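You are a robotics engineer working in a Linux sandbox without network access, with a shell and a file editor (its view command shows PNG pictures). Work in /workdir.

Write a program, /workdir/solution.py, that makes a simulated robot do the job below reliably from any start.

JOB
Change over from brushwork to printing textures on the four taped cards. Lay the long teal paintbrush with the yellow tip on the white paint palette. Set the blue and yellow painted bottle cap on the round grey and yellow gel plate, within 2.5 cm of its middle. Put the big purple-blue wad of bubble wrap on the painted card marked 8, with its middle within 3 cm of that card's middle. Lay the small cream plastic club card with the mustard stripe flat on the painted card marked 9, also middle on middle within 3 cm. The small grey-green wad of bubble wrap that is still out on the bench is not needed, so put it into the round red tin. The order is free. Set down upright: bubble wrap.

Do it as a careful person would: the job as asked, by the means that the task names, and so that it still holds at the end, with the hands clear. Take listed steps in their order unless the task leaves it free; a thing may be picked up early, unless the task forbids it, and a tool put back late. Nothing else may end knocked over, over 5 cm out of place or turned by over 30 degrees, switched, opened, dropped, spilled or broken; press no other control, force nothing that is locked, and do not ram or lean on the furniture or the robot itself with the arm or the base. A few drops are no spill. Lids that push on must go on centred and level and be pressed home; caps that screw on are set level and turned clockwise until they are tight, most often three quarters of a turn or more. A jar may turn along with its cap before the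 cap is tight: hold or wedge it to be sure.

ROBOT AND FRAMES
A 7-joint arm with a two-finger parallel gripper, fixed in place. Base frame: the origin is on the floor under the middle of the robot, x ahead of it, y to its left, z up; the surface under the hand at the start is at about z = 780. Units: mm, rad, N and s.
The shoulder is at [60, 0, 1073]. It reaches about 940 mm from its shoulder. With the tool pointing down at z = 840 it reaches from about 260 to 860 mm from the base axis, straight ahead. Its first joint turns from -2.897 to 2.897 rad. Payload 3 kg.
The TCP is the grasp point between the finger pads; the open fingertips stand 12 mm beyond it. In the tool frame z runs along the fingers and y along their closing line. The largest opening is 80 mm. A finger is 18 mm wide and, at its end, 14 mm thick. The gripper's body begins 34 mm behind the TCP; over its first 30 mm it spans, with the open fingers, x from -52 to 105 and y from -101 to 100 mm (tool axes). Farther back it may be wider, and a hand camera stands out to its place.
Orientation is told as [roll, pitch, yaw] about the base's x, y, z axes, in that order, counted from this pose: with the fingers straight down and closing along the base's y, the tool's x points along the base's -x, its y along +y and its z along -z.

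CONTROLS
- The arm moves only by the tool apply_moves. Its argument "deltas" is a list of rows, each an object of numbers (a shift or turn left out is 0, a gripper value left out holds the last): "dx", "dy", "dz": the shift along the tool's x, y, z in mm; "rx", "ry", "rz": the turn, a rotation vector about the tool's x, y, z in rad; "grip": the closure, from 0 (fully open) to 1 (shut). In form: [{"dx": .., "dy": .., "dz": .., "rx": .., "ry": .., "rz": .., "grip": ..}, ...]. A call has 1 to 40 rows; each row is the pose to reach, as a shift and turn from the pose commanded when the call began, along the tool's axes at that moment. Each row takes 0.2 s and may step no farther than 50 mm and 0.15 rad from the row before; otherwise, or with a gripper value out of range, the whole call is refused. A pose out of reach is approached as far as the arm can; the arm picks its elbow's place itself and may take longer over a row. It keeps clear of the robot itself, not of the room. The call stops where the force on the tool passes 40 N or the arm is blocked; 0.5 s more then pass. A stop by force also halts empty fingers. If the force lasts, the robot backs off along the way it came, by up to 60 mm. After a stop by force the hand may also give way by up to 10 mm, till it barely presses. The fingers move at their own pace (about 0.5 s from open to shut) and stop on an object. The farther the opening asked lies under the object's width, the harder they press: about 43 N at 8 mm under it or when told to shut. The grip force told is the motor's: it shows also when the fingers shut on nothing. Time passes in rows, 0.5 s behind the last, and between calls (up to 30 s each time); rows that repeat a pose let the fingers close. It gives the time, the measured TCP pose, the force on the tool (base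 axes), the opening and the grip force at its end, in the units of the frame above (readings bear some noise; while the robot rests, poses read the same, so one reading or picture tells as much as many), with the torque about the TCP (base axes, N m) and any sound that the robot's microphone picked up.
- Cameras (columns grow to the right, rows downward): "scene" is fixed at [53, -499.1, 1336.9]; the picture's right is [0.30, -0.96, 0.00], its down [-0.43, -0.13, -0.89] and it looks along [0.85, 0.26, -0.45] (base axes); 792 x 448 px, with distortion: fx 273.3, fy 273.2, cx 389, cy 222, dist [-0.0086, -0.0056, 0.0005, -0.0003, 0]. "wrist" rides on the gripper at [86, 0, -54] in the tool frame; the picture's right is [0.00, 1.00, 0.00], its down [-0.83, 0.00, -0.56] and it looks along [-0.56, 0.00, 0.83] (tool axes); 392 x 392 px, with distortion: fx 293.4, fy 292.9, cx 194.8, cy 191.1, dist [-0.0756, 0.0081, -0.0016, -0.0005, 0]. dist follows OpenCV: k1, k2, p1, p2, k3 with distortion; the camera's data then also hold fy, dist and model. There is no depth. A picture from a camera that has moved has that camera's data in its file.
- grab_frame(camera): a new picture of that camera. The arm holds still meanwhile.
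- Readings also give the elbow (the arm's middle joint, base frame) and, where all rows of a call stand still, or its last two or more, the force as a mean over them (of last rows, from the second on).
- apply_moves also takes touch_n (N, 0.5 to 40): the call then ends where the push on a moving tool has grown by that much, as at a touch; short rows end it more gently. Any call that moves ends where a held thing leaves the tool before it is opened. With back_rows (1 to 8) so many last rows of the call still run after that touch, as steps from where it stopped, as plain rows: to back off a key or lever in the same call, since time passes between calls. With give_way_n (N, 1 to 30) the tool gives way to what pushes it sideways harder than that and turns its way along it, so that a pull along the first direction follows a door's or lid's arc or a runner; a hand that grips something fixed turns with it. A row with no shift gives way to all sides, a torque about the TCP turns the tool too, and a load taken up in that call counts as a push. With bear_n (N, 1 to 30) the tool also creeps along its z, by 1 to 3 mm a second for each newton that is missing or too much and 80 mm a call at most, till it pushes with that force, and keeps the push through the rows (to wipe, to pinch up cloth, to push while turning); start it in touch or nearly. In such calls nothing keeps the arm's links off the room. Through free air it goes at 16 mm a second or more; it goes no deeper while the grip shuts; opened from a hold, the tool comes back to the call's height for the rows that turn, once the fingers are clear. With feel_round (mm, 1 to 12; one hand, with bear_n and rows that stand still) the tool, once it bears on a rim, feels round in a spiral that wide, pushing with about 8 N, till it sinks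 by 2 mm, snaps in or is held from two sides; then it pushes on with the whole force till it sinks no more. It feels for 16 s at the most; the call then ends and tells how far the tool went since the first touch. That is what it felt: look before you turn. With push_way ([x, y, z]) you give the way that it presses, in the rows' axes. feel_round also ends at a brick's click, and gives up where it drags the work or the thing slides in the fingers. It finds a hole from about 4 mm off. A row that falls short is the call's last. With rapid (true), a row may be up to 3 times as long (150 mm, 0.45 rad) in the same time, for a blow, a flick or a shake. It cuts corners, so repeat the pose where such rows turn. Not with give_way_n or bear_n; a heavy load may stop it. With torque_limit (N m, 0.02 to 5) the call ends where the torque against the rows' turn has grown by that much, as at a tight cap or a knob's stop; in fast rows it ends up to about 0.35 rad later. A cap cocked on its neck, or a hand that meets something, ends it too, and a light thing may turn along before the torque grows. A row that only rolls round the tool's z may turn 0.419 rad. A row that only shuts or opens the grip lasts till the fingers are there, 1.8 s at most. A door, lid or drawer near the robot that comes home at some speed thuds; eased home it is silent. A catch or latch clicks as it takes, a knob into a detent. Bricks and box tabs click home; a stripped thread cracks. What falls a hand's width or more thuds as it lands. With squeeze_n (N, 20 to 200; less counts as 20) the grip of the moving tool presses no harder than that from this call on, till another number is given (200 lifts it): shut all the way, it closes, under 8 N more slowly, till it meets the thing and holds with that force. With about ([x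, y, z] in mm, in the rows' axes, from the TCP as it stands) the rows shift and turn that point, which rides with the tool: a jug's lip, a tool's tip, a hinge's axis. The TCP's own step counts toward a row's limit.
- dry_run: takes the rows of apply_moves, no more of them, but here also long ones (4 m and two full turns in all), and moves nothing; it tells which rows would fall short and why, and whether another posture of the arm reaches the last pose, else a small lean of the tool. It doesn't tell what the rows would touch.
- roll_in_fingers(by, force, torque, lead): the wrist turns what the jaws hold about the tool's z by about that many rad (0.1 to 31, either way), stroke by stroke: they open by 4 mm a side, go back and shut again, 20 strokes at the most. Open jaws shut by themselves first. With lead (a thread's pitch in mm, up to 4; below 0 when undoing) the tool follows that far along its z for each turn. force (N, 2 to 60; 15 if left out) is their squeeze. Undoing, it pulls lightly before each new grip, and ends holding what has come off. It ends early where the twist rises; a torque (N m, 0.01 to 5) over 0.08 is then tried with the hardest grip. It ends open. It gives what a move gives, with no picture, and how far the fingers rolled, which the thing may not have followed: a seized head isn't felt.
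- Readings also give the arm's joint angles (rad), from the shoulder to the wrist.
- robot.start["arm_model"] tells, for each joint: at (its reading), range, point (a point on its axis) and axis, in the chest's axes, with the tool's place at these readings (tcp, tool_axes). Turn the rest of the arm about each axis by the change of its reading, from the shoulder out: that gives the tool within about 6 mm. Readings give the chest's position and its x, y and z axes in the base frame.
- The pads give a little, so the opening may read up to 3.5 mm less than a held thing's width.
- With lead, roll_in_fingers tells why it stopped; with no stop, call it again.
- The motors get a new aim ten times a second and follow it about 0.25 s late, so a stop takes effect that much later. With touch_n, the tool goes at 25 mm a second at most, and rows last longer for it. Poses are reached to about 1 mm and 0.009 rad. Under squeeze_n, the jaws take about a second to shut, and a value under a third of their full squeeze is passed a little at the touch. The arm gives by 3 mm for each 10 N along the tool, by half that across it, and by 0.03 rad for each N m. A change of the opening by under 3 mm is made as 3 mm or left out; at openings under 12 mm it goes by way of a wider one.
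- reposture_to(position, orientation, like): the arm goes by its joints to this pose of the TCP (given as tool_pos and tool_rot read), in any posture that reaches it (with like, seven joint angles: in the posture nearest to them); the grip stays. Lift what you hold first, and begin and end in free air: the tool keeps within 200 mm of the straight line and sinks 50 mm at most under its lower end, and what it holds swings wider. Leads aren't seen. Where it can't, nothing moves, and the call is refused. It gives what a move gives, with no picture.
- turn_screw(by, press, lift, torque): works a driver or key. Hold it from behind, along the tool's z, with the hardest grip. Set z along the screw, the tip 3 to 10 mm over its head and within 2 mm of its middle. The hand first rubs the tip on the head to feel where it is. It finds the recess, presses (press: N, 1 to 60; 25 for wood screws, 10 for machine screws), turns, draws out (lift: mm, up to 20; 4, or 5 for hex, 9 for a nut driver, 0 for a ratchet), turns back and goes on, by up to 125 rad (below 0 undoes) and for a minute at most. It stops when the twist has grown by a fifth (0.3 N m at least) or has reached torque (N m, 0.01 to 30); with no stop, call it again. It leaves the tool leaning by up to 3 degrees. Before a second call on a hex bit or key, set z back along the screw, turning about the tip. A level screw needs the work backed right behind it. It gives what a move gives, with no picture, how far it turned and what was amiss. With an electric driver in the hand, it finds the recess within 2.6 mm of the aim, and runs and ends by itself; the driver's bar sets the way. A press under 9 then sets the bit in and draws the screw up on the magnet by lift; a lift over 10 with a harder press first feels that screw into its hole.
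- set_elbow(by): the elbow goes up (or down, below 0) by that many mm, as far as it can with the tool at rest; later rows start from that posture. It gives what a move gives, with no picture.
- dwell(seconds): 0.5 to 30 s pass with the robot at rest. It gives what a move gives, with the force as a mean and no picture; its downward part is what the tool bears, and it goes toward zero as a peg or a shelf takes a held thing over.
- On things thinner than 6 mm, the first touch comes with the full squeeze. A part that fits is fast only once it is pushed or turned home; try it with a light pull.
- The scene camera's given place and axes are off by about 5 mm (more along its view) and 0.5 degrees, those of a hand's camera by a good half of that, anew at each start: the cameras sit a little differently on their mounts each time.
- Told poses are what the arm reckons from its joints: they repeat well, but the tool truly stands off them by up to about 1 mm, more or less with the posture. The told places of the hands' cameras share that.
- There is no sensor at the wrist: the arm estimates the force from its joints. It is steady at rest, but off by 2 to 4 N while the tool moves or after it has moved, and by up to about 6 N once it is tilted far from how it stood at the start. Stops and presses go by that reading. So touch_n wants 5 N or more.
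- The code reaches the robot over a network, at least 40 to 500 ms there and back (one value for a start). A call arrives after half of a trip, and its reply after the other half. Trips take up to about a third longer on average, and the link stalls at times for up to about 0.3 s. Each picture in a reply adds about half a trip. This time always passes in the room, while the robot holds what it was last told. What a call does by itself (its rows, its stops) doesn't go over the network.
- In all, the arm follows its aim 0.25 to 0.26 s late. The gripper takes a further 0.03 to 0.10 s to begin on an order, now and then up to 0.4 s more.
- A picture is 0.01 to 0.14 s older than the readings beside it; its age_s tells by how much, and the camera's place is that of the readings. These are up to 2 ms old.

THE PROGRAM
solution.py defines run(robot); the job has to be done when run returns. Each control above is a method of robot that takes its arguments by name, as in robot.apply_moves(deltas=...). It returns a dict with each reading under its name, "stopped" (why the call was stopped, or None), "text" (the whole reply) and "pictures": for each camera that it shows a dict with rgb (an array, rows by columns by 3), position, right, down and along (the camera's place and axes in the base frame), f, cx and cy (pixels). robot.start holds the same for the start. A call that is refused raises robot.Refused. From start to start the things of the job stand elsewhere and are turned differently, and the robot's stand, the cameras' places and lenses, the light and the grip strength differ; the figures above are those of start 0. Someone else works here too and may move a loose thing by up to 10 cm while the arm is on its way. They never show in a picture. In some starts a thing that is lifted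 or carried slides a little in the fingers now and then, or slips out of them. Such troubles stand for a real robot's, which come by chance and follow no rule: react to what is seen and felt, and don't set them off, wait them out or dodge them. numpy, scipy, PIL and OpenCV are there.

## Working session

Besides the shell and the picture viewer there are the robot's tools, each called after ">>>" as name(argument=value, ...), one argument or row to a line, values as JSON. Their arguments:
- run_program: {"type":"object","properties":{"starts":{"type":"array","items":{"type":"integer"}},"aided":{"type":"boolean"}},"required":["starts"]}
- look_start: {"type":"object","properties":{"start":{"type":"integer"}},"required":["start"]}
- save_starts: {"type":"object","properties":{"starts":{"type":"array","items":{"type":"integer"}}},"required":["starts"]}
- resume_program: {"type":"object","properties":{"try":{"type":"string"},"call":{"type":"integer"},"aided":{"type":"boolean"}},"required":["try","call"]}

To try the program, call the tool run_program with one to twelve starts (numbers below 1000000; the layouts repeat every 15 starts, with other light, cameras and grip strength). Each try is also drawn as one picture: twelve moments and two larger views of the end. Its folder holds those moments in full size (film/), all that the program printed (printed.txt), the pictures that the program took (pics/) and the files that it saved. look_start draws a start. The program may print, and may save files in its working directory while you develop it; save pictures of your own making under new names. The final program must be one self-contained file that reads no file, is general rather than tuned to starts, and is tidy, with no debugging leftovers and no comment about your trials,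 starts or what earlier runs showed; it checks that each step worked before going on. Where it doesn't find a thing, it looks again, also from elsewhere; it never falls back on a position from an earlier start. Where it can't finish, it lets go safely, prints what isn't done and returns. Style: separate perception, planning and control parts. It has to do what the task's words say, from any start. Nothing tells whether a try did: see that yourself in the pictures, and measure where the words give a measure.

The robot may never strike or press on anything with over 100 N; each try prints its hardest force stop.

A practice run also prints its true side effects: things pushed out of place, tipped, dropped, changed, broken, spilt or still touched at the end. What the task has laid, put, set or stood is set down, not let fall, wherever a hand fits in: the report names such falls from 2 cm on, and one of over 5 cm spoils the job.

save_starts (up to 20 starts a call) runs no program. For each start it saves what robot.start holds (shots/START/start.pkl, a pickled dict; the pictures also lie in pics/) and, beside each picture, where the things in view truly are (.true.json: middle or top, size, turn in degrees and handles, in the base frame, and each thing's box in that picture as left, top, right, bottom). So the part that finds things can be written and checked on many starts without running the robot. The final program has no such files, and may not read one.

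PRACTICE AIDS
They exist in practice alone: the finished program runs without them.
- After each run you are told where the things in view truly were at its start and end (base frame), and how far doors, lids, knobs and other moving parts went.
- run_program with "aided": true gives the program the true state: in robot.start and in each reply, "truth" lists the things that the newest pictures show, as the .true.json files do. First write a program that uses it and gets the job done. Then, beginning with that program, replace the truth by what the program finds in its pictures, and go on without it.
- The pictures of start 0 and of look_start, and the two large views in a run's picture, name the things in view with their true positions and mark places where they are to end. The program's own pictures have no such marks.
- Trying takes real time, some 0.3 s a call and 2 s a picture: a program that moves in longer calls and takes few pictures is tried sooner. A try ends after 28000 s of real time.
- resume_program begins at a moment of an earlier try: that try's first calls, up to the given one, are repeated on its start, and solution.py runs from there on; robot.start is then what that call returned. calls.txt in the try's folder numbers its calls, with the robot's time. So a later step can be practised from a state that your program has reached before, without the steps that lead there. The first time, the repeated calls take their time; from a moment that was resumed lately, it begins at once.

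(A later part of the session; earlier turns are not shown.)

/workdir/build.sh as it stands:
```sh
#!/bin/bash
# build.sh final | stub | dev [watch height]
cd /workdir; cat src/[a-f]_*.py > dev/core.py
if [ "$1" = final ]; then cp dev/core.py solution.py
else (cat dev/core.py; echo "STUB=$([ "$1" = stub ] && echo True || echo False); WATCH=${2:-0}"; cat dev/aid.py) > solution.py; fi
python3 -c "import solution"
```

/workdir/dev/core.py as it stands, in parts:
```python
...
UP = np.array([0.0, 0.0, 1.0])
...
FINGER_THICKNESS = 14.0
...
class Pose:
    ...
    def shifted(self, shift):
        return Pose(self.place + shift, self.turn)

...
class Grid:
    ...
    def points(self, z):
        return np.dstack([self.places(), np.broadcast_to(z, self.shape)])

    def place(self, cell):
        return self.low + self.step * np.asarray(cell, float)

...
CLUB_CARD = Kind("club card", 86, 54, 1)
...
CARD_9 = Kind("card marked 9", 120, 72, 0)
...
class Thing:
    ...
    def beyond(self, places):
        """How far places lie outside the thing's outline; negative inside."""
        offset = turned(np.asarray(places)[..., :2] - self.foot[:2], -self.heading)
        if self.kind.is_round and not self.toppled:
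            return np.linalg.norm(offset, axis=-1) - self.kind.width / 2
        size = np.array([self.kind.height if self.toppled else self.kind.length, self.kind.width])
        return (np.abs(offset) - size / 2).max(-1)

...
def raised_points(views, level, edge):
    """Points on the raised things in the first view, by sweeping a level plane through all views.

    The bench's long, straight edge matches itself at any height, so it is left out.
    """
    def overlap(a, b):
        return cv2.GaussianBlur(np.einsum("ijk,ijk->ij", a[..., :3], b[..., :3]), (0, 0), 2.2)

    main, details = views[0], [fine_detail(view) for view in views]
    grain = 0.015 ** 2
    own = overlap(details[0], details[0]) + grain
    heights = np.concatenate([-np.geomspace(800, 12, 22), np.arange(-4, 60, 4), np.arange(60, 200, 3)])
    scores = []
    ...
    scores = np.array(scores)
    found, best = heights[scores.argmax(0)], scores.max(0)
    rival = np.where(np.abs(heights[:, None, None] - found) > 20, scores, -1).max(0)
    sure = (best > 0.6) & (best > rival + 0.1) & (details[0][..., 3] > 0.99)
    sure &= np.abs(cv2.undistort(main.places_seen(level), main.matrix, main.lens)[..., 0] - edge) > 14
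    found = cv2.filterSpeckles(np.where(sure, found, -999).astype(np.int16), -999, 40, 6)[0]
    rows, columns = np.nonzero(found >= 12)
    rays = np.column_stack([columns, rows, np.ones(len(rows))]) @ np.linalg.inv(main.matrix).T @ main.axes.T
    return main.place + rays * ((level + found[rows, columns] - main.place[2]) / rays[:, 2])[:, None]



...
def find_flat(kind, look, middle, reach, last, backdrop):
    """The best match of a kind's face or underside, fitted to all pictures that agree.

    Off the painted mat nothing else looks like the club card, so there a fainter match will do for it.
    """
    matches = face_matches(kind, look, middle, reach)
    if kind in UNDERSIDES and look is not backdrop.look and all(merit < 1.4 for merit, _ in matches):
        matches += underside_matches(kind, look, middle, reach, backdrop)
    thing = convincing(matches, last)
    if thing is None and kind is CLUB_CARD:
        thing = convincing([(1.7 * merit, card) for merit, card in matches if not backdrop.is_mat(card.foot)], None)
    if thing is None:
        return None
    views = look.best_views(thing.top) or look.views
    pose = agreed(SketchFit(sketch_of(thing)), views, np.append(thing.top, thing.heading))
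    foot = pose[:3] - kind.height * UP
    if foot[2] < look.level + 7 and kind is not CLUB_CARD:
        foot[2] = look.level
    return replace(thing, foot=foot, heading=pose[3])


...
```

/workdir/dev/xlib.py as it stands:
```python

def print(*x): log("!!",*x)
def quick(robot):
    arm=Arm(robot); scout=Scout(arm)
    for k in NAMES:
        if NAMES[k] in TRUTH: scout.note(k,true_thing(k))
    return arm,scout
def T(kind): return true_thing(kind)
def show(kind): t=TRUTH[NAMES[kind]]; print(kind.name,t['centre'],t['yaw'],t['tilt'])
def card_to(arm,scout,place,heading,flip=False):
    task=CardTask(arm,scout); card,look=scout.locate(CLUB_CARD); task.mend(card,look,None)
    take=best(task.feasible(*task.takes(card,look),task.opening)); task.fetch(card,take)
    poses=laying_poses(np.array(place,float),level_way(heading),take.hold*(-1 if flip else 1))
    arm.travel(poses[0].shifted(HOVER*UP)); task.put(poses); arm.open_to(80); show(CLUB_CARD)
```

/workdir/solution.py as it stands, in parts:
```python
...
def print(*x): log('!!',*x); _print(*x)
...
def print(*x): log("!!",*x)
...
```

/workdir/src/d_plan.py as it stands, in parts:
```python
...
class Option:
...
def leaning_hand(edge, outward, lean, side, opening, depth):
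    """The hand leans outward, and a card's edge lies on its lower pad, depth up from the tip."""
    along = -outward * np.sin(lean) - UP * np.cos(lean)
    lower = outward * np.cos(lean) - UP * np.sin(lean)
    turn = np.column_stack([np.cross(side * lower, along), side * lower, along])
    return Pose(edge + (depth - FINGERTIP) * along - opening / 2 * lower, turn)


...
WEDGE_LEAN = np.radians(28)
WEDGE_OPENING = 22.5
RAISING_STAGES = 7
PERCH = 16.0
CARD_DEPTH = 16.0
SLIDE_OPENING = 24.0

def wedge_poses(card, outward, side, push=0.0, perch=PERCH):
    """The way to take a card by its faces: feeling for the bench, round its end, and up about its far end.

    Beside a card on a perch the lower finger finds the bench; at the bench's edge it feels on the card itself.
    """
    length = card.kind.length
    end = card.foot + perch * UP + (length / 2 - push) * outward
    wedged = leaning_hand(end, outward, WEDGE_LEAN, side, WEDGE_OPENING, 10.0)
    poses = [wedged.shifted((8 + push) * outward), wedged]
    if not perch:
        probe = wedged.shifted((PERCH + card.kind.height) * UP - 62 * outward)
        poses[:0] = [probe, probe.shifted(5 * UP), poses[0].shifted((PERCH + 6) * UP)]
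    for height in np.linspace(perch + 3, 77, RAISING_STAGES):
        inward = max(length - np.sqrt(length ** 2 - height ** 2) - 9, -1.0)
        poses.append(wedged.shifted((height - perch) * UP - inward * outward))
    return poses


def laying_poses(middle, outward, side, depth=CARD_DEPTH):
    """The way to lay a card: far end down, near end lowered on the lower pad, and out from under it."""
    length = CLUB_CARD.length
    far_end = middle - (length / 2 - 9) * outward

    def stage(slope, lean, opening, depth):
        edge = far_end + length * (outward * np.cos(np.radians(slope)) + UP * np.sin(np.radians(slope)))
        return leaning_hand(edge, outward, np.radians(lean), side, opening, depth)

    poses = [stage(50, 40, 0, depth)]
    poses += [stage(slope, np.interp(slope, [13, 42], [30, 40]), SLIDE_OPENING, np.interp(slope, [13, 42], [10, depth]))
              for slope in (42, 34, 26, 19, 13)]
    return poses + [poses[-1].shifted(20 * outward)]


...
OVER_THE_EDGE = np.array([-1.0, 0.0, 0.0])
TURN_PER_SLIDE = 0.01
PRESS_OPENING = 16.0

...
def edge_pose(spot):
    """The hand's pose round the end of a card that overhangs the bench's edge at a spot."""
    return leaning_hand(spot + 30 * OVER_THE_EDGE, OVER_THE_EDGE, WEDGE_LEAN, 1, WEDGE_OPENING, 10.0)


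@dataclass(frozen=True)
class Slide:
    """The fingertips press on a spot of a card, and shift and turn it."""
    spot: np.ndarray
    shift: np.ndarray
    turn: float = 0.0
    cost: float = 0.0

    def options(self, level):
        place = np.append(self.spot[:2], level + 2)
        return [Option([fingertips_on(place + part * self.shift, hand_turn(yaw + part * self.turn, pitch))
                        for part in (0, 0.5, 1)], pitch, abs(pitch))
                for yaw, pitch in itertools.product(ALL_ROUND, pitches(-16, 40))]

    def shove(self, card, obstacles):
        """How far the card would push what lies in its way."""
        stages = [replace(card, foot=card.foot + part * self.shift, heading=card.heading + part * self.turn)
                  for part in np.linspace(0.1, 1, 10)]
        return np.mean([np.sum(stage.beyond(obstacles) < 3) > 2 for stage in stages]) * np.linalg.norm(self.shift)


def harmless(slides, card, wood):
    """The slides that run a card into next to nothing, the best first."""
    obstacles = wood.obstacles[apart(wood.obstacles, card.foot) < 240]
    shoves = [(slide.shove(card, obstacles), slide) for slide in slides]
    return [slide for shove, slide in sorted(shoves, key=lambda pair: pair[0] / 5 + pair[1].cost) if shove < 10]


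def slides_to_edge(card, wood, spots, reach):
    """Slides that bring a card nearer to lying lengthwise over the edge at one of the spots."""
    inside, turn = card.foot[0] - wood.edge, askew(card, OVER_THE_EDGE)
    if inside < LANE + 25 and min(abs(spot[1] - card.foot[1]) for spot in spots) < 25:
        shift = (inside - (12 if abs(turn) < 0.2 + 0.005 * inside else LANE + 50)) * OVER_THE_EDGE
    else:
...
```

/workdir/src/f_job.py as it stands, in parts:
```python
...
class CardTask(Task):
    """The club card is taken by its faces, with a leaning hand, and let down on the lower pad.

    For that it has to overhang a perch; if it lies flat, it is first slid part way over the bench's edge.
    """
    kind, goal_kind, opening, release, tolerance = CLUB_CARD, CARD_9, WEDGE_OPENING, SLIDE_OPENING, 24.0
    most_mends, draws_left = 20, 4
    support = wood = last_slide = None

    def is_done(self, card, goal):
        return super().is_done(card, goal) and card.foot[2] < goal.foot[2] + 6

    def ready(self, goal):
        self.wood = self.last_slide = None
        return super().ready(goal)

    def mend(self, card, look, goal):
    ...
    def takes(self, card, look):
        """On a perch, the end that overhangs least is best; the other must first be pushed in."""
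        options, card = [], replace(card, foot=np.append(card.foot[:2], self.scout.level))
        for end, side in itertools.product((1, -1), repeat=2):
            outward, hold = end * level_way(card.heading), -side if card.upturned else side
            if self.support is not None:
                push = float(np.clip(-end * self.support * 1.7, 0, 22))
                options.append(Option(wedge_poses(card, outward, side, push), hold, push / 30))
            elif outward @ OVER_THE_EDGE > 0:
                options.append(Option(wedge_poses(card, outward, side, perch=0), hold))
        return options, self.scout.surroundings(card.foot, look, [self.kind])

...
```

```bash
cd /workdir && cp -r src dev/src_before_wedge && python3 - <<'EOF'
import re
def sub(path, old, new):
    s = open(path).read()
    assert s.count(old) == 1, (path, old, s.count(old))
    open(path, 'w').write(s.replace(old, new))

sub('src/b_views.py', '''    The bench's long, straight edge matches itself at any height, so it is left out.
''', '''    The bench's long, straight edge matches itself at any height, so it is left out, with all that lies before it.
''')
sub('src/b_views.py', '''    return main.place + rays * ((level + found[rows, columns] - main.place[2]) / rays[:, 2])[:, None]
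''', '''    points = main.place + rays * ((level + found[rows, columns] - main.place[2]) / rays[:, 2])[:, None]
    return points[points[:, 0] > edge + 10]
''')
sub('src/c_find.py', '(1.7 * merit, card)', '(2.8 * merit, card)')

sub('src/d_plan.py', '''WEDGE_OPENING = 22.5
RAISING_STAGES = 7
PERCH = 16.0
''', '''RAISING_STAGES = 7
''')
s = open('src/d_plan.py').read()
a, b = s.index('def wedge_poses('), s.index('def laying_poses(')
s = s[:a] + '''@dataclass(frozen=True)
class Wedge:
    """How the leaning hand gets round the end of a card that overhangs a perch, or else the bench's edge."""
    perch: float
    opening: float
    depth: float

    def around(self, end, outward, side=1):
        return leaning_hand(end, outward, WEDGE_LEAN, side, self.opening, self.depth)

    def poses(self, card, outward, side, push=0.0):
        """The way to take a card by its faces: feeling for the bench, round its end, and up about its far end.

        Beside a perch the lower finger finds the bench; at the bench's edge it feels on the card itself.
        """
        length = card.kind.length
        end = card.foot + self.perch * UP + (length / 2 - push) * outward
        wedged = self.around(end, outward, side)
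        poses = [wedged.shifted((self.depth - 2 + push) * outward), wedged]
        if not self.perch:
            sunk = self.depth * np.cos(WEDGE_LEAN) + FINGER_THICKNESS * np.sin(WEDGE_LEAN)
            probe = wedged.shifted((sunk + card.kind.height) * UP - 62 * outward)
            poses[:0] = [probe, probe.shifted(5 * UP), poses[0].shifted((sunk + 7) * UP)]
        for height in np.linspace(self.perch + 3, 77, RAISING_STAGES):
            inward = max(length - np.sqrt(length ** 2 - height ** 2) - (end - wedged.place) @ outward, -1.0)
            poses.append(wedged.shifted((height - self.perch) * UP - inward * outward))
        return poses


ON_THE_ROLL, AT_THE_EDGE = Wedge(16.0, 22.5, 10.0), Wedge(0.0, 34.0, 15.0)


''' + s[b:]
open('src/d_plan.py', 'w').write(s)
sub('src/d_plan.py', 'leaning_hand(spot + 30 * OVER_THE_EDGE, OVER_THE_EDGE, WEDGE_LEAN, 1, WEDGE_OPENING, 10.0)',
    'AT_THE_EDGE.around(spot + 30 * OVER_THE_EDGE, OVER_THE_EDGE)')
sub('src/d_plan.py', 'PRESS_OPENING = 16.0', 'PRESS_OPENING = 22.0')
sub('src/d_plan.py', '''        """How far the card would push what lies in its way."""
        stages = [replace(card, foot=card.foot + part * self.shift, heading=card.heading + part * self.turn)
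                  for part in np.linspace(0.1, 1, 10)]
        return np.mean([np.sum(stage.beyond(obstacles) < 3) > 2 for stage in stages]) * np.linalg.norm(self.shift)
''', '''        """How far the card would push what lies in its way, whether it follows the turn well or hardly at all."""
        def bumps(part, follows):
            moved = replace(card, foot=card.foot + part * self.shift, heading=card.heading + follows * part * self.turn)
            return np.sum(moved.beyond(obstacles) < 3) > 2

        share = np.mean([bumps(part, 0.2) or bumps(part, 0.9) for part in np.linspace(0.1, 1, 10)])
        return share * np.linalg.norm(self.shift)
''')

sub('src/f_job.py', '''    kind, goal_kind, opening, release, tolerance = CLUB_CARD, CARD_9, WEDGE_OPENING, SLIDE_OPENING, 24.0
    most_mends, draws_left = 20, 4
    support = wood = last_slide = None
''', '''    kind, goal_kind, release, tolerance = CLUB_CARD, CARD_9, SLIDE_OPENING, 24.0
    most_mends, draws_left = 30, 4
    support = wood = last_slide = None

    @property
    def opening(self):
        return (AT_THE_EDGE if self.support is None else ON_THE_ROLL).opening
''')
sub('src/f_job.py', 'wedge_poses(card, outward, side, push)', 'ON_THE_ROLL.poses(card, outward, side, push)')
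sub('src/f_job.py', 'wedge_poses(card, outward, side, perch=0)', 'AT_THE_EDGE.poses(card, outward, side)')
EOF
grep -n "WEDGE_OPENING\|PERCH\|wedge_poses" -r src dev/*.py | grep -v core.py; cat dev/x.sh; cat dev/x9.py; cat dev/aid.py
```

```text
dev/k1.py:6:                   ('wedge+',lambda y,a:wedge_poses(Thing(CLUB_CARD,np.array([edge+10,y,780.])),level_way(np.pi+a),1,0)[0]),
dev/k1.py:7:                   ('wedge-',lambda y,a:wedge_poses(Thing(CLUB_CARD,np.array([edge+10,y,780.])),level_way(np.pi+a),-1,0)[0]),
#!/bin/bash
cd /workdir; ./build.sh dev 0; echo "$2" >> solution.py; cat dev/xlib.py dev/$1.py >> solution.py; python3 -c "import solution"
def lay(arm,scout,task,rng):
    kind=task.kind; thing,look=scout.locate(kind); sur=scout.surroundings(thing.foot,look,[kind]); op=task.opening
    place=thing.foot+(56 if kind is BIG_WAD else 52)*UP
    pose=best(feasible(clasps(place,np.radians([-32])),arm.kinematics,sur,op)).poses[0]
    opts=feasible(clasps(thing.foot+(45 if kind is BIG_WAD else 30)*UP,np.radians([48])),arm.kinematics,sur,op); opts=[o for o in opts if o.safety>0.4] or opts
    put=opts[rng.integers(len(opts))].poses[0]
    arm.open_to(op); arm.travel(pose.shifted(HOVER*UP)); task.take([pose])
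    arm.travel(put.shifted(HOVER*UP)); arm.feel_down(put,10,force=5); arm.let_go(op); arm.shift(70*UP,step=14); arm.open_to(80)
    show(kind); scout.expect(kind,thing.foot)
def tip_card(arm,scout):
    c=T(CLUB_CARD); way=level_way(c.heading)
    pose=fingertips_on(np.array([*(c.foot-43*way-22*way)[:2],790.]),hand_turn(0,0))
    arm.open_to(16); arm.travel(pose.shifted(40*UP)); arm.follow(pose.shifted(0*UP),step=5); arm.follow(pose.shifted(30*way),step=2); arm.shift(50*UP); arm.open_to(80); show(CLUB_CARD)
def _run(robot):
    arm,scout=quick(robot); scout.survey(list(NAMES)); rng=np.random.default_rng(int(abs(robot.start['tool_pos'][0]*10+T(CAP).foot[1])))
    for cls in (SmallWadTask,BigWadTask):
        task=cls(arm,scout)
        if DO_WADS:
            try: lay(arm,scout,task,rng)
            except Trouble as e: print('lay failed',e); arm.let_go(80); arm.rise()
        task.work(); print('wad:',task.trouble); show(task.kind)
    if CARD=='lean': tip_card(arm,scout); scout.expect(CLUB_CARD,T(CLUB_CARD).foot*[1,1,0]+780*UP)
    if CARD=='mat':
        BrushTask(arm,scout).work()
        g=T(CARD_9).foot; spot=g+[-75+rng.uniform(-10,5),rng.uniform(-30,200),0]
        card_to(arm,scout,spot,np.pi/2+rng.uniform(-.5,.5),rng.random()<0.5); scout.expect(CLUB_CARD,spot)
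    if CARD:
        task=CardTask(arm,scout); task.work(); print('card:',task.trouble); show(CLUB_CARD)

# ---------------- dev harness (not part of the final program)
import pickle, time, traceback
np.set_printoptions(suppress=True)
NAMES={BRUSH:'round paintbrush',CAP:'large painted bottle cap',BIG_WAD:'blue bubble wrap wad',SMALL_WAD:'green bubble wrap wad',CLUB_CARD:'plastic club card',PALETTE:'paint palette',GEL_PLATE:'round gel plate',TIN:'red scrap tin',CARD_8:'number 8 card',CARD_9:'number 9 card'}
TRUTH={}; SHOTS=[]; LOOKS=[]; _log=None
def log(*x):
    global _log
    if _log is None: _log=open('log.txt','w')
    _log.write(' '.join(str(v) for v in x)+'\n'); _log.flush()
def tr(n):
    t=TRUTH.get(n,{}); return f"{n.split()[0]}{t.get('centre')} y{t.get('yaw')} t{t.get('tilt')}"
def true_thing(kind,T=None):
    t=(T or TRUTH).get(NAMES[kind])
    if not t: return None
    c=np.array(t.get('centre',t.get('top')),float)
    if t.get('foot_top_z'): c[2]=t['foot_top_z'][0]+(2 if kind is BRUSH else 0)
    return Thing(kind,c,np.radians(t['yaw']+(90 if kind is PALETTE else 0)))
class Proxy:
    def __init__(s,robot):
        s.r=robot; s.start=robot.start; s.Refused=robot.Refused; s.n=0; s.last=robot.start
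        for t in robot.start.get('truth',[]) or []: TRUTH[t['name']]=t
    def __getattr__(s,name):
        f=getattr(s.r,name)
        def g(**k):
            s.n+=1
            try: o=f(**k)
            except s.Refused as e: log('!! REFUSED',name,e,np.round(k.get('position',0)),np.round(k.get('like',0),2),'from',s.last['tool_pos'],s.last['joint angles']); s.n-=1; raise
            for t in o.get('truth',[]) or []:
                old=TRUTH.get(t['name']); TRUTH[t['name']]=t
                if old and old.get('centre') and (np.abs(np.array(old['centre'])-t['centre']).max()>1.5 or abs((old.get('tilt') or 0)-(t.get('tilt') or 0))>2): log('      *',tr(t['name']),'was',old['centre'])
            if name=='grab_frame':
                SHOTS.append(dict(pic=o['pictures'][k['camera']],w=s.last['width'],truth=dict(TRUTH),p=s.last['tool_pos'],rot=s.last['tool_rot'],call=s.n))
            else:
                s.last=o
                if o['tool_pos'][2]<1000 or o['stopped']: log(s.n,name[:5],o['tool_pos'],np.round(o['tool_rot'],2),'F',o['wrist_force'],'w',o['width'],o['finger_force'],{a:b for a,b in k.items() if a.endswith('_n')} or '',(o['stopped'] or '')[:60],[l for l in o['text'].split('\n') if 'sound' in l.lower() or 'heard' in l.lower()] or '')
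            return o
        return g
_picture=Arm.picture
def picture(self):
    v=_picture(self); v.index=len(SHOTS)-1; return v
Arm.picture=picture
_find=Scout.find; MERITS=[]
_convincing=convincing
def convincing(matches,*a):
    MERITS[:]=sorted(matches,key=lambda m:-m[0]); return _convincing(matches,*a)
def find(self,kind,look,middle,reach):
    truth=true_thing(kind); t0=time.process_time()
    thing=_find(self,kind,look,middle,reach)
    at=lambda m:m[1].foot if isinstance(m[1],Thing) else m[1]
    top=MERITS[0][0] if MERITS else 0; riv=max([m[0] for m in MERITS if apart(at(m),at(MERITS[0]))>30],default=0)
    LOOKS.append(dict(kind=kind.name,views=[v.index for v in look.views],middle=np.array(middle),reach=reach,thing=thing and (thing.foot,thing.heading,thing.toppled),merit=top,rival=riv))
    log('  find',kind.name,len(look.views),'m%.2f r%.2f'%(top,riv),thing and f'{thing.foot.round(1)} {np.degrees(wrapped(thing.heading)):.0f} {"TOPPLED" if thing.toppled else "UPTURNED" if thing.upturned else ""}','' if not truth else f'true {truth.foot} {np.degrees(wrapped(truth.heading)):.0f}', f'err {apart(thing.foot,truth.foot):.1f}' if thing and truth else '','t%.1f'%(time.process_time()-t0))
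    return thing
Scout.find=find
_support=find_support
def find_support(*a):
    r=_support(*a); log('  support',r); return r
_calibrate=calibrate
def calibrate(views):
    r=_calibrate(views); log('calibrate',r[0].round(4),r[1]); return r
_best_pair=best_pair
def best_pair(takes,puts):
    log('  options',len(takes),len(puts)); r=_best_pair(takes,puts)
    for o in r: log('  plan',o.poses[0].place.round(),np.degrees(Rotation.from_matrix(o.poses[0].turn@TOOL_DOWN).as_euler('xyz')).round(),'safety %.2f cost %.2f'%(o.safety,o.cost))
    return r
_follow=Arm.follow
def follow(self,*a,**k):
    r=_follow(self,*a,**k)
    if WATCH and self.pose.place[2]<WATCH and (CARDING or self.loaded): self.picture()
    return r
Arm.follow=follow
CARDING=False
_attempt=Task.attempt
def attempt(self,*a,**k):
    global CARDING
    CARDING=self.kind is CLUB_CARD
    log('==',self.kind.name,'cpu %.0f'%time.process_time()); return _attempt(self,*a,**k)
Task.attempt=attempt
_print=print
def print(*x): log('!!',*x); _print(*x)
_run=run
def run(robot):
    try: _run(Proxy(robot))
    except Exception: print(traceback.format_exc()[-900:])
    finally: pickle.dump(dict(shots=SHOTS,looks=LOOKS),open('rec.pkl','wb')); log('end cpu %.0f'%time.process_time())
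```

```bash
cd /workdir && dev/x.sh x9 "import os; S=int('0'+os.getcwd().partition('start')[2]); DO_WADS=False; CARD='lean' if S<70 or S==73 else 'mat'"
```

```text
(no output)
```

>>> run_program(
  starts=[67,71,72,73],
  aided=true,
)

```text
start 67: the program ran to its end; ended at 396 s after 233 calls; force stops 0; side effects: none; picture: runs/038_start67/film.png
truly, at the start (base frame, mm): round paintbrush middle [632.0, 242.0, 787.0], turned 75.0 degrees; paint palette middle [625.0, 397.0, 788.0], turned -89.0 degrees; large painted bottle cap middle [364.0, 501.0, 784.0], turned -18.0 degrees; round gel plate middle [774.0, 415.0, 784.0], turned -90.0 degrees; blue bubble wrap wad middle [458.0, 301.0, 823.0], turned -36.0 degrees; number 8 card top [775.0, 243.0, 782.0], turned -90.0 degrees; green bubble wrap wad middle [227.0, 312.0, 817.0], turned -39.0 degrees; red scrap tin middle [298.0, 137.0, 819.0], turned 94.0 degrees; plastic club card middle [330.0, 287.0, 797.0], turned -90.0 degrees; number 9 card top [678.0, 88.0, 782.0], turned -90.0 degrees; water mister pump middle [786.0, -59.0, 915.0], slid to -0.0 (shut 0.0, open 6.0); bottom tape strip middle [638.0, 163.0, 783.0], turned -90.0 degrees; purple stencil middle [280.0, 188.0, 845.0], turned 111.0 degrees; teal pliers middle [421.0, 217.0, 784.0], turned -105.0 degrees; pliers handle middle [437.0, 232.0, 784.0], turned to 4.4 degrees (shut 0.0, open 40.0); water mister middle [786.0, -59.0, 842.0], turned 110.0 degrees
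truly, at the end (base frame, mm): round paintbrush middle [632.0, 242.0, 787.0], turned 75.0 degrees; paint palette middle [625.0, 397.0, 788.0], turned -89.0 degrees; large painted bottle cap middle [364.0, 501.0, 784.0], turned -18.0 degrees; round gel plate middle [774.0, 415.0, 784.0], turned -90.0 degrees; blue bubble wrap wad middle [765.0, 245.0, 825.0], turned -3.0 degrees; number 8 card top [775.0, 243.0, 782.0], turned -90.0 degrees; green bubble wrap wad middle [323.0, 134.0, 821.0], turned -117.0 degrees; red scrap tin middle [298.0, 137.0, 819.0], turned 94.0 degrees; plastic club card middle [682.0, 83.0, 783.0], turned 90.0 degrees; number 9 card top [678.0, 88.0, 782.0], turned -90.0 degrees; water mister pump middle [786.0, -59.0, 915.0], slid to -0.0 (shut 0.0, open 6.0); water mister middle [786.0, -59.0, 842.0], turned 110.0 degrees; right tape strip middle [740.0, 16.0, 782.0], turned -90.0 degrees; centre tape strip middle [726.0, 162.0, 782.0], turned -90.0 degrees; middle tape strip middle [749.0, 166.0, 782.0], turned -90.0 degrees; painted card sheet middle [721.0, 156.0, 782.0], turned -90.0 degrees
truly, parts that move: water mister pump slides from 0 (shut) to 6 (open) mm: -0 at the start, -0 to -0 on the way, -0 at the end; pliers handle turns from 0 (shut) to 40 (open) degrees: 4.4 at the start, 4.4 to 4.4 on the way, 4.4 at the end; punch button slides from 0 (shut) to 4 (open) mm: -0 at the start, -0 to -0 on the way, -0 at the end; front art card turns from 0 (shut) to -138 (open) degrees: 0 at the start, 0 to 0 on the way, 0 at the end

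start 71: the program ran to its end; ended at 1469 s after 723 calls; force stops 0; side effects: none; picture: runs/038_start71/film.png
truly, at the start (base frame, mm): round paintbrush middle [682.0, 192.0, 787.0], turned 75.0 degrees; paint palette middle [675.0, 346.0, 788.0], turned -89.0 degrees; large painted bottle cap middle [378.0, 128.0, 784.0], turned 141.0 degrees; round gel plate middle [824.0, 365.0, 784.0], turned -90.0 degrees; blue bubble wrap wad middle [509.0, 274.0, 823.0], turned 21.0 degrees; number 8 card top [825.0, 193.0, 782.0], turned -90.0 degrees; green bubble wrap wad middle [260.0, 417.0, 817.0], turned -171.0 degrees; red scrap tin middle [379.0, -170.0, 819.0], turned -148.0 degrees; plastic club card middle [380.0, 237.0, 797.0], turned -90.0 degrees; number 9 card top [728.0, 38.0, 782.0], turned -90.0 degrees; purple stencil middle [342.0, -210.0, 845.0], turned -131.0 degrees; grey bubble wrap wad middle [405.0, -203.0, 821.0], turned -142.0 degrees; teal pliers middle [471.0, 167.0, 784.0], turned -105.0 degrees; pliers handle middle [487.0, 182.0, 784.0], turned to 4.4 degrees (shut 0.0, open 40.0); water mister pump middle [836.0, -109.0, 915.0], slid to -0.0 (shut 0.0, open 6.0); bottom tape strip middle [688.0, 113.0, 783.0], turned -90.0 degrees
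truly, at the end (base frame, mm): round paintbrush middle [673.0, 347.0, 798.0], turned 1.0 degrees; paint palette middle [675.0, 346.0, 788.0], turned -89.0 degrees; large painted bottle cap middle [378.0, 128.0, 784.0], turned 141.0 degrees; round gel plate middle [824.0, 365.0, 784.0], turned -90.0 degrees; blue bubble wrap wad middle [828.0, 192.0, 825.0], turned 10.0 degrees; number 8 card top [825.0, 193.0, 782.0], turned -90.0 degrees; red scrap tin middle [379.0, -170.0, 819.0], turned -148.0 degrees; plastic club card middle [726.0, 34.0, 783.0], turned 90.0 degrees; number 9 card top [727.0, 38.0, 782.0], turned -90.0 degrees; water mister pump middle [836.0, -109.0, 915.0], slid to -0.0 (shut 0.0, open 6.0); water mister middle [836.0, -109.0, 842.0], turned 110.0 degrees; centre tape strip middle [776.0, 112.0, 782.0], turned -90.0 degrees; painted card sheet middle [771.0, 106.0, 782.0], turned -90.0 degrees; middle tape strip middle [799.0, 115.0, 782.0], turned -90.0 degrees; right tape strip middle [790.0, -34.0, 782.0], turned -90.0 degrees; craft mat middle [782.0, 119.0, 781.0], turned -90.0 degrees
truly, parts that move: pliers handle turns from 0 (shut) to 40 (open) degrees: 4.4 at the start, 4.4 to 4.4 on the way, 4.4 at the end; water mister pump slides from 0 (shut) to 6 (open) mm: -0 at the start, -0 to -0 on the way, -0 at the end; punch button slides from 0 (shut) to 4 (open) mm: -0 at the start, -0 to -0 on the way, -0 at the end

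start 72: the program ran to its end; ended at 1409 s after 710 calls; force stops 1, the hardest at 40 N; side effects: none; picture: runs/038_start72/film.png
truly, at the start (base frame, mm): round paintbrush middle [682.0, 92.0, 787.0], turned 75.0 degrees; paint palette middle [675.0, 246.0, 788.0], turned -89.0 degrees; large painted bottle cap middle [327.0, 222.0, 784.0], turned 148.0 degrees; round gel plate middle [824.0, 265.0, 784.0], turned -90.0 degrees; blue bubble wrap wad middle [524.0, 143.0, 823.0], turned 158.0 degrees; number 8 card top [825.0, 93.0, 782.0], turned -90.0 degrees; green bubble wrap wad middle [303.0, 430.0, 817.0], turned 130.0 degrees; red scrap tin middle [425.0, -84.0, 819.0], turned -118.0 degrees; plastic club card middle [380.0, 137.0, 797.0], turned -90.0 degrees; number 9 card top [728.0, -62.0, 782.0], turned -90.0 degrees; purple stencil middle [413.0, -137.0, 845.0], turned -101.0 degrees; grey bubble wrap wad middle [464.0, -100.0, 821.0], turned -112.0 degrees; teal pliers middle [471.0, 67.0, 784.0], turned -105.0 degrees; pliers handle middle [487.0, 82.0, 784.0], turned to 4.4 degrees (shut 0.0, open 40.0); bottom tape strip middle [688.0, 13.0, 783.0], turned -90.0 degrees; water mister pump middle [836.0, -209.0, 915.0], slid to -0.0 (shut 0.0, open 6.0)
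truly, at the end (base frame, mm): round paintbrush middle [679.0, 251.0, 798.0], turned 2.0 degrees; paint palette middle [677.0, 251.0, 788.0], turned -88.0 degrees; large painted bottle cap middle [327.0, 222.0, 784.0], turned 148.0 degrees; round gel plate middle [824.0, 265.0, 784.0], turned -90.0 degrees; blue bubble wrap wad middle [832.0, 96.0, 825.0], turned 177.0 degrees; number 8 card top [825.0, 93.0, 782.0], turned -90.0 degrees; green bubble wrap wad middle [413.0, -62.0, 821.0], turned 50.0 degrees; red scrap tin middle [425.0, -84.0, 819.0], turned -118.0 degrees; plastic club card middle [727.0, -66.0, 783.0], turned -90.0 degrees; number 9 card top [727.0, -62.0, 782.0], turned -90.0 degrees; water mister pump middle [836.0, -209.0, 915.0], slid to -0.0 (shut 0.0, open 6.0); water mister middle [836.0, -209.0, 842.0], turned 110.0 degrees; centre tape strip middle [776.0, 12.0, 782.0], turned -90.0 degrees; right tape strip middle [790.0, -134.0, 782.0], turned -90.0 degrees; painted card sheet middle [771.0, 6.0, 782.0], turned -90.0 degrees; middle tape strip middle [799.0, 16.0, 782.0], turned -90.0 degrees
truly, parts that move: pliers handle turns from 0 (shut) to 40 (open) degrees: 4.4 at the start, 4.4 to 4.4 on the way, 4.4 at the end; water mister pump slides from 0 (shut) to 6 (open) mm: -0 at the start, -0 to -0 on the way, -0 at the end; punch button slides from 0 (shut) to 4 (open) mm: -0 at the start, -0 to -0 on the way, -0 at the end

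start 73: the program ran to its end; ended at 435 s after 216 calls; force stops 0; side effects: none; picture: runs/038_start73/film.png
truly, at the start (base frame, mm): round paintbrush middle [632.0, 92.0, 787.0], turned 75.0 degrees; paint palette middle [625.0, 247.0, 788.0], turned -89.0 degrees; large painted bottle cap middle [358.0, 426.0, 784.0], turned -177.0 degrees; round gel plate middle [774.0, 265.0, 784.0], turned -90.0 degrees; blue bubble wrap wad middle [404.0, -13.0, 823.0], turned 138.0 degrees; number 8 card top [775.0, 93.0, 782.0], turned -90.0 degrees; green bubble wrap wad middle [217.0, 268.0, 817.0], turned 114.0 degrees; red scrap tin middle [380.0, -201.0, 819.0], turned -120.0 degrees; plastic club card middle [330.0, 137.0, 797.0], turned -90.0 degrees; number 9 card top [678.0, -62.0, 782.0], turned -90.0 degrees; purple stencil middle [366.0, -253.0, 845.0], turned -103.0 degrees; grey bubble wrap wad middle [419.0, -218.0, 821.0], turned -114.0 degrees; wet wipes pack middle [617.0, -411.0, 788.0], turned -84.0 degrees; teal pliers middle [421.0, 67.0, 784.0], turned -105.0 degrees; pliers handle middle [437.0, 82.0, 784.0], turned to 4.4 degrees (shut 0.0, open 40.0); water mister pump middle [786.0, -209.0, 915.0], slid to -0.0 (shut 0.0, open 6.0)
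truly, at the end (base frame, mm): round paintbrush middle [632.0, 92.0, 786.0], turned 75.0 degrees; paint palette middle [625.0, 247.0, 788.0], turned -89.0 degrees; large painted bottle cap middle [358.0, 426.0, 784.0], turned -177.0 degrees; round gel plate middle [774.0, 265.0, 784.0], turned -90.0 degrees; blue bubble wrap wad middle [783.0, 94.0, 825.0], turned -84.0 degrees; number 8 card top [775.0, 93.0, 782.0], turned -90.0 degrees; green bubble wrap wad middle [375.0, -189.0, 821.0], turned -68.0 degrees; red scrap tin middle [380.0, -201.0, 819.0], turned -120.0 degrees; plastic club card middle [679.0, -62.0, 783.0], turned -90.0 degrees; number 9 card top [678.0, -62.0, 782.0], turned -90.0 degrees; water mister pump middle [786.0, -209.0, 915.0], slid to -0.0 (shut 0.0, open 6.0); water mister middle [786.0, -209.0, 842.0], turned 110.0 degrees; right tape strip middle [740.0, -134.0, 782.0], turned -90.0 degrees; blue paper offcut middle [731.0, -236.0, 782.0], its own corners [[674.0, -205.0, 782.0], [673.0, -273.0, 782.0], [786.0, -273.0, 782.0], [781.0, -180.0, 782.0]], 100% lying open; wooden spool middle [844.0, -218.0, 799.0], turned 25.0 degrees; short flat brush middle [721.0, -254.0, 785.0], turned -158.0 degrees
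truly, parts that move: pliers handle turns from 0 (shut) to 40 (open) degrees: 4.4 at the start, 4.4 to 4.4 on the way, 4.4 at the end; water mister pump slides from 0 (shut) to 6 (open) mm: -0 at the start, -0 to -0 on the way, -0 at the end; punch button slides from 0 (shut) to 4 (open) mm: -0 at the start, -0 to -0 on the way, -0 at the end; front art card turns from 0 (shut) to -138 (open) degrees: 0 at the start, 0 to 0 on the way, 0 at the end; brayer roller turns from 0 (shut) to 360 (open) degrees: -0.1 at the start, -0.1 to -0.1 on the way, -0.1 at the end
```

```bash
cd /workdir && for s in 67 71 72 73; do echo "--- $s"; cat runs/038_start$s/printed.txt | cut -c1-200; grep -n "passed its limit\|blocked" runs/038_start$s/log.txt | head; done; grep -n "grey-green" runs/038_start71/log.txt | head -20
```

```text
--- 67
--- 71
--- 72
157:273 apply [636.0, 39.2, 795.6] [ 0.   -0.01 -0.18] F [0.3, 1.6, 0.1] w 22.1 0.1 {'bear_n': 8} stopped in row 7: the force on the tool passed its limit at  
158:!! club card: the arm was stopped: stopped in row 7: the force on the tool passed its limit at 40 N (the readings are from after the stop); the commanded pose is now the measured one
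--- 73
11:  find grey-green wad 13 m1.47 r0.70 [259.6 418.  780.7] 0  true [260. 417. 780.] -171 err 1.1 t3.8
12:== grey-green wad cpu 40
14:  find grey-green wad 5 m1.95 r0.18 [258.3 417.7 780.7] 0  true [260. 417. 780.] -171 err 1.9 t4.1
19:  find grey-green wad 1 m1.86 r0.00 [257.4 418.1 780.7] 0  true [260. 417. 780.] -171 err 2.8 t1.1
41:  find grey-green wad 5 m1.45 r0.17 [ 363.5 -148.4  780.7] 0  true [ 365. -150.  784.] -83 err 2.2 t2.8
44:!! grey-green wad [365.0, -150.0, 821.0] -83.0 0
```

```bash
cd /workdir && python3 - <<'EOF'
import glob,re
for i,f in enumerate(sorted(glob.glob('src/[a-f]_*.py'))):
    s=open(f).read().strip('\n')+'\n'
    if i: s='\n\n'+s
    s=re.sub(r'(# =+ [^\n]*)\n+(?=class |def |@)', r'\1\n\n', s)
    open(f,'w').write(s)
EOF
./build.sh final; awk 'length>120{print FILENAME": "FNR": "length}' solution.py; python3 -m pyflakes solution.py 2>&1 | head; python3 -m pycodestyle --max-line-length=120 solution.py 2>&1 | head; python3 - <<'EOF'
import ast,re,collections
src=open('/workdir/solution.py').read(); t=ast.parse(src)
words=collections.Counter(re.findall(r'[A-Za-z_]\w*',src))
names=set()
for n in ast.walk(t):
    if isinstance(n,(ast.FunctionDef,ast.ClassDef)): names.add(n.name)
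    if isinstance(n,ast.Name) and isinstance(n.ctx,ast.Store): names.add(n.id)
    if isinstance(n,ast.Attribute) and isinstance(n.ctx,ast.Store): names.add(n.attr)
    if isinstance(n,ast.arg): names.add(n.arg)
    if isinstance(n,ast.alias): names.add((n.asname or n.name).split('.')[0])
print([n for n in names if words[n]<2])
# unused args
for n in ast.walk(t):
    if isinstance(n,ast.FunctionDef):
        used={x.id for x in ast.walk(n) if isinstance(x,ast.Name)}
        un=[a.arg for a in n.args.args if a.arg not in used and a.arg!='self']
        if un: print(n.name,un)
EOF
grep -n -B3 -A3 "^# ====" solution.py; wc solution.py
```

```text
python3.13: No module named pyflakes
python3.13: No module named pycodestyle
[]
mend ['thing', 'look', 'goal']
mend ['plate']
standing_place ['tin']
13-from scipy import fft, ndimage, optimize
14-from scipy.spatial.transform import Rotation
15-
16:# ======================================================================== geometry
17-
18-UP = np.array([0.0, 0.0, 1.0])
19-ALL_ROUND = np.radians(np.arange(0, 360, 10))
--
152-        return (np.abs(offset) - size / 2).max(-1)
153-
154-
155:# ======================================================================== perception: pictures
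156-
157-WOOD = np.array([176.0, 128.0, 72.0])
158-
--
376-    return points[points[:, 0] > edge + 10]
377-
378-
379:# ======================================================================== perception: the bench
380-
381-TIN_INSIDE = (44, 33, 22)
382-
--
447-    return apart(grid.place(np.unravel_index(scores.argmax(), grid.shape)), tin.foot)
448-
449-
450:# ======================================================================== perception: flat things
451-
452-def peaks(scores, spacing, count):
453-    """The cells of the highest local maxima."""
--
767-    return along[teal.argmax()] if abs(along[teal.argmax()]) < 22 else 0.0
768-
769-
770:# ======================================================================== perception: wads
771-
772-LEAST_WAD_LIKENESS = 0.32
773-
--
880-    return convincing(matches, last)
881-
882-
883:# ======================================================================== planning
884-
885-STRETCHED_ELBOW = 0.5
886-HOVER, LOWEST_TRAVEL, HIGHEST_TRAVEL = 85.0, 170.0, 250.0
--
1272-    return Pose(spot + 13 * UP - 21 * OVER_THE_EDGE, hand_turn(np.pi, np.radians(100)))
1273-
1274-
1275:# ======================================================================== control
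1276-
1277-class Dropped(Trouble):
1278-    """The held thing has left the fingers."""
--
1399-        return View(self.robot.grab_frame(camera="wrist")["pictures"]["wrist"], self.opening)
1400-
1401-
1402:# ======================================================================== the job
1403-
1404-SURVEY_SPOTS = np.array([(330, -220), (330, 40), (330, 300), (330, 550), (545, 480), (545, 250), (545, 20),
1405-                         (545, -210), (760, -130), (760, 110), (760, 350)])
 1950 10754 92781 solution.py
```

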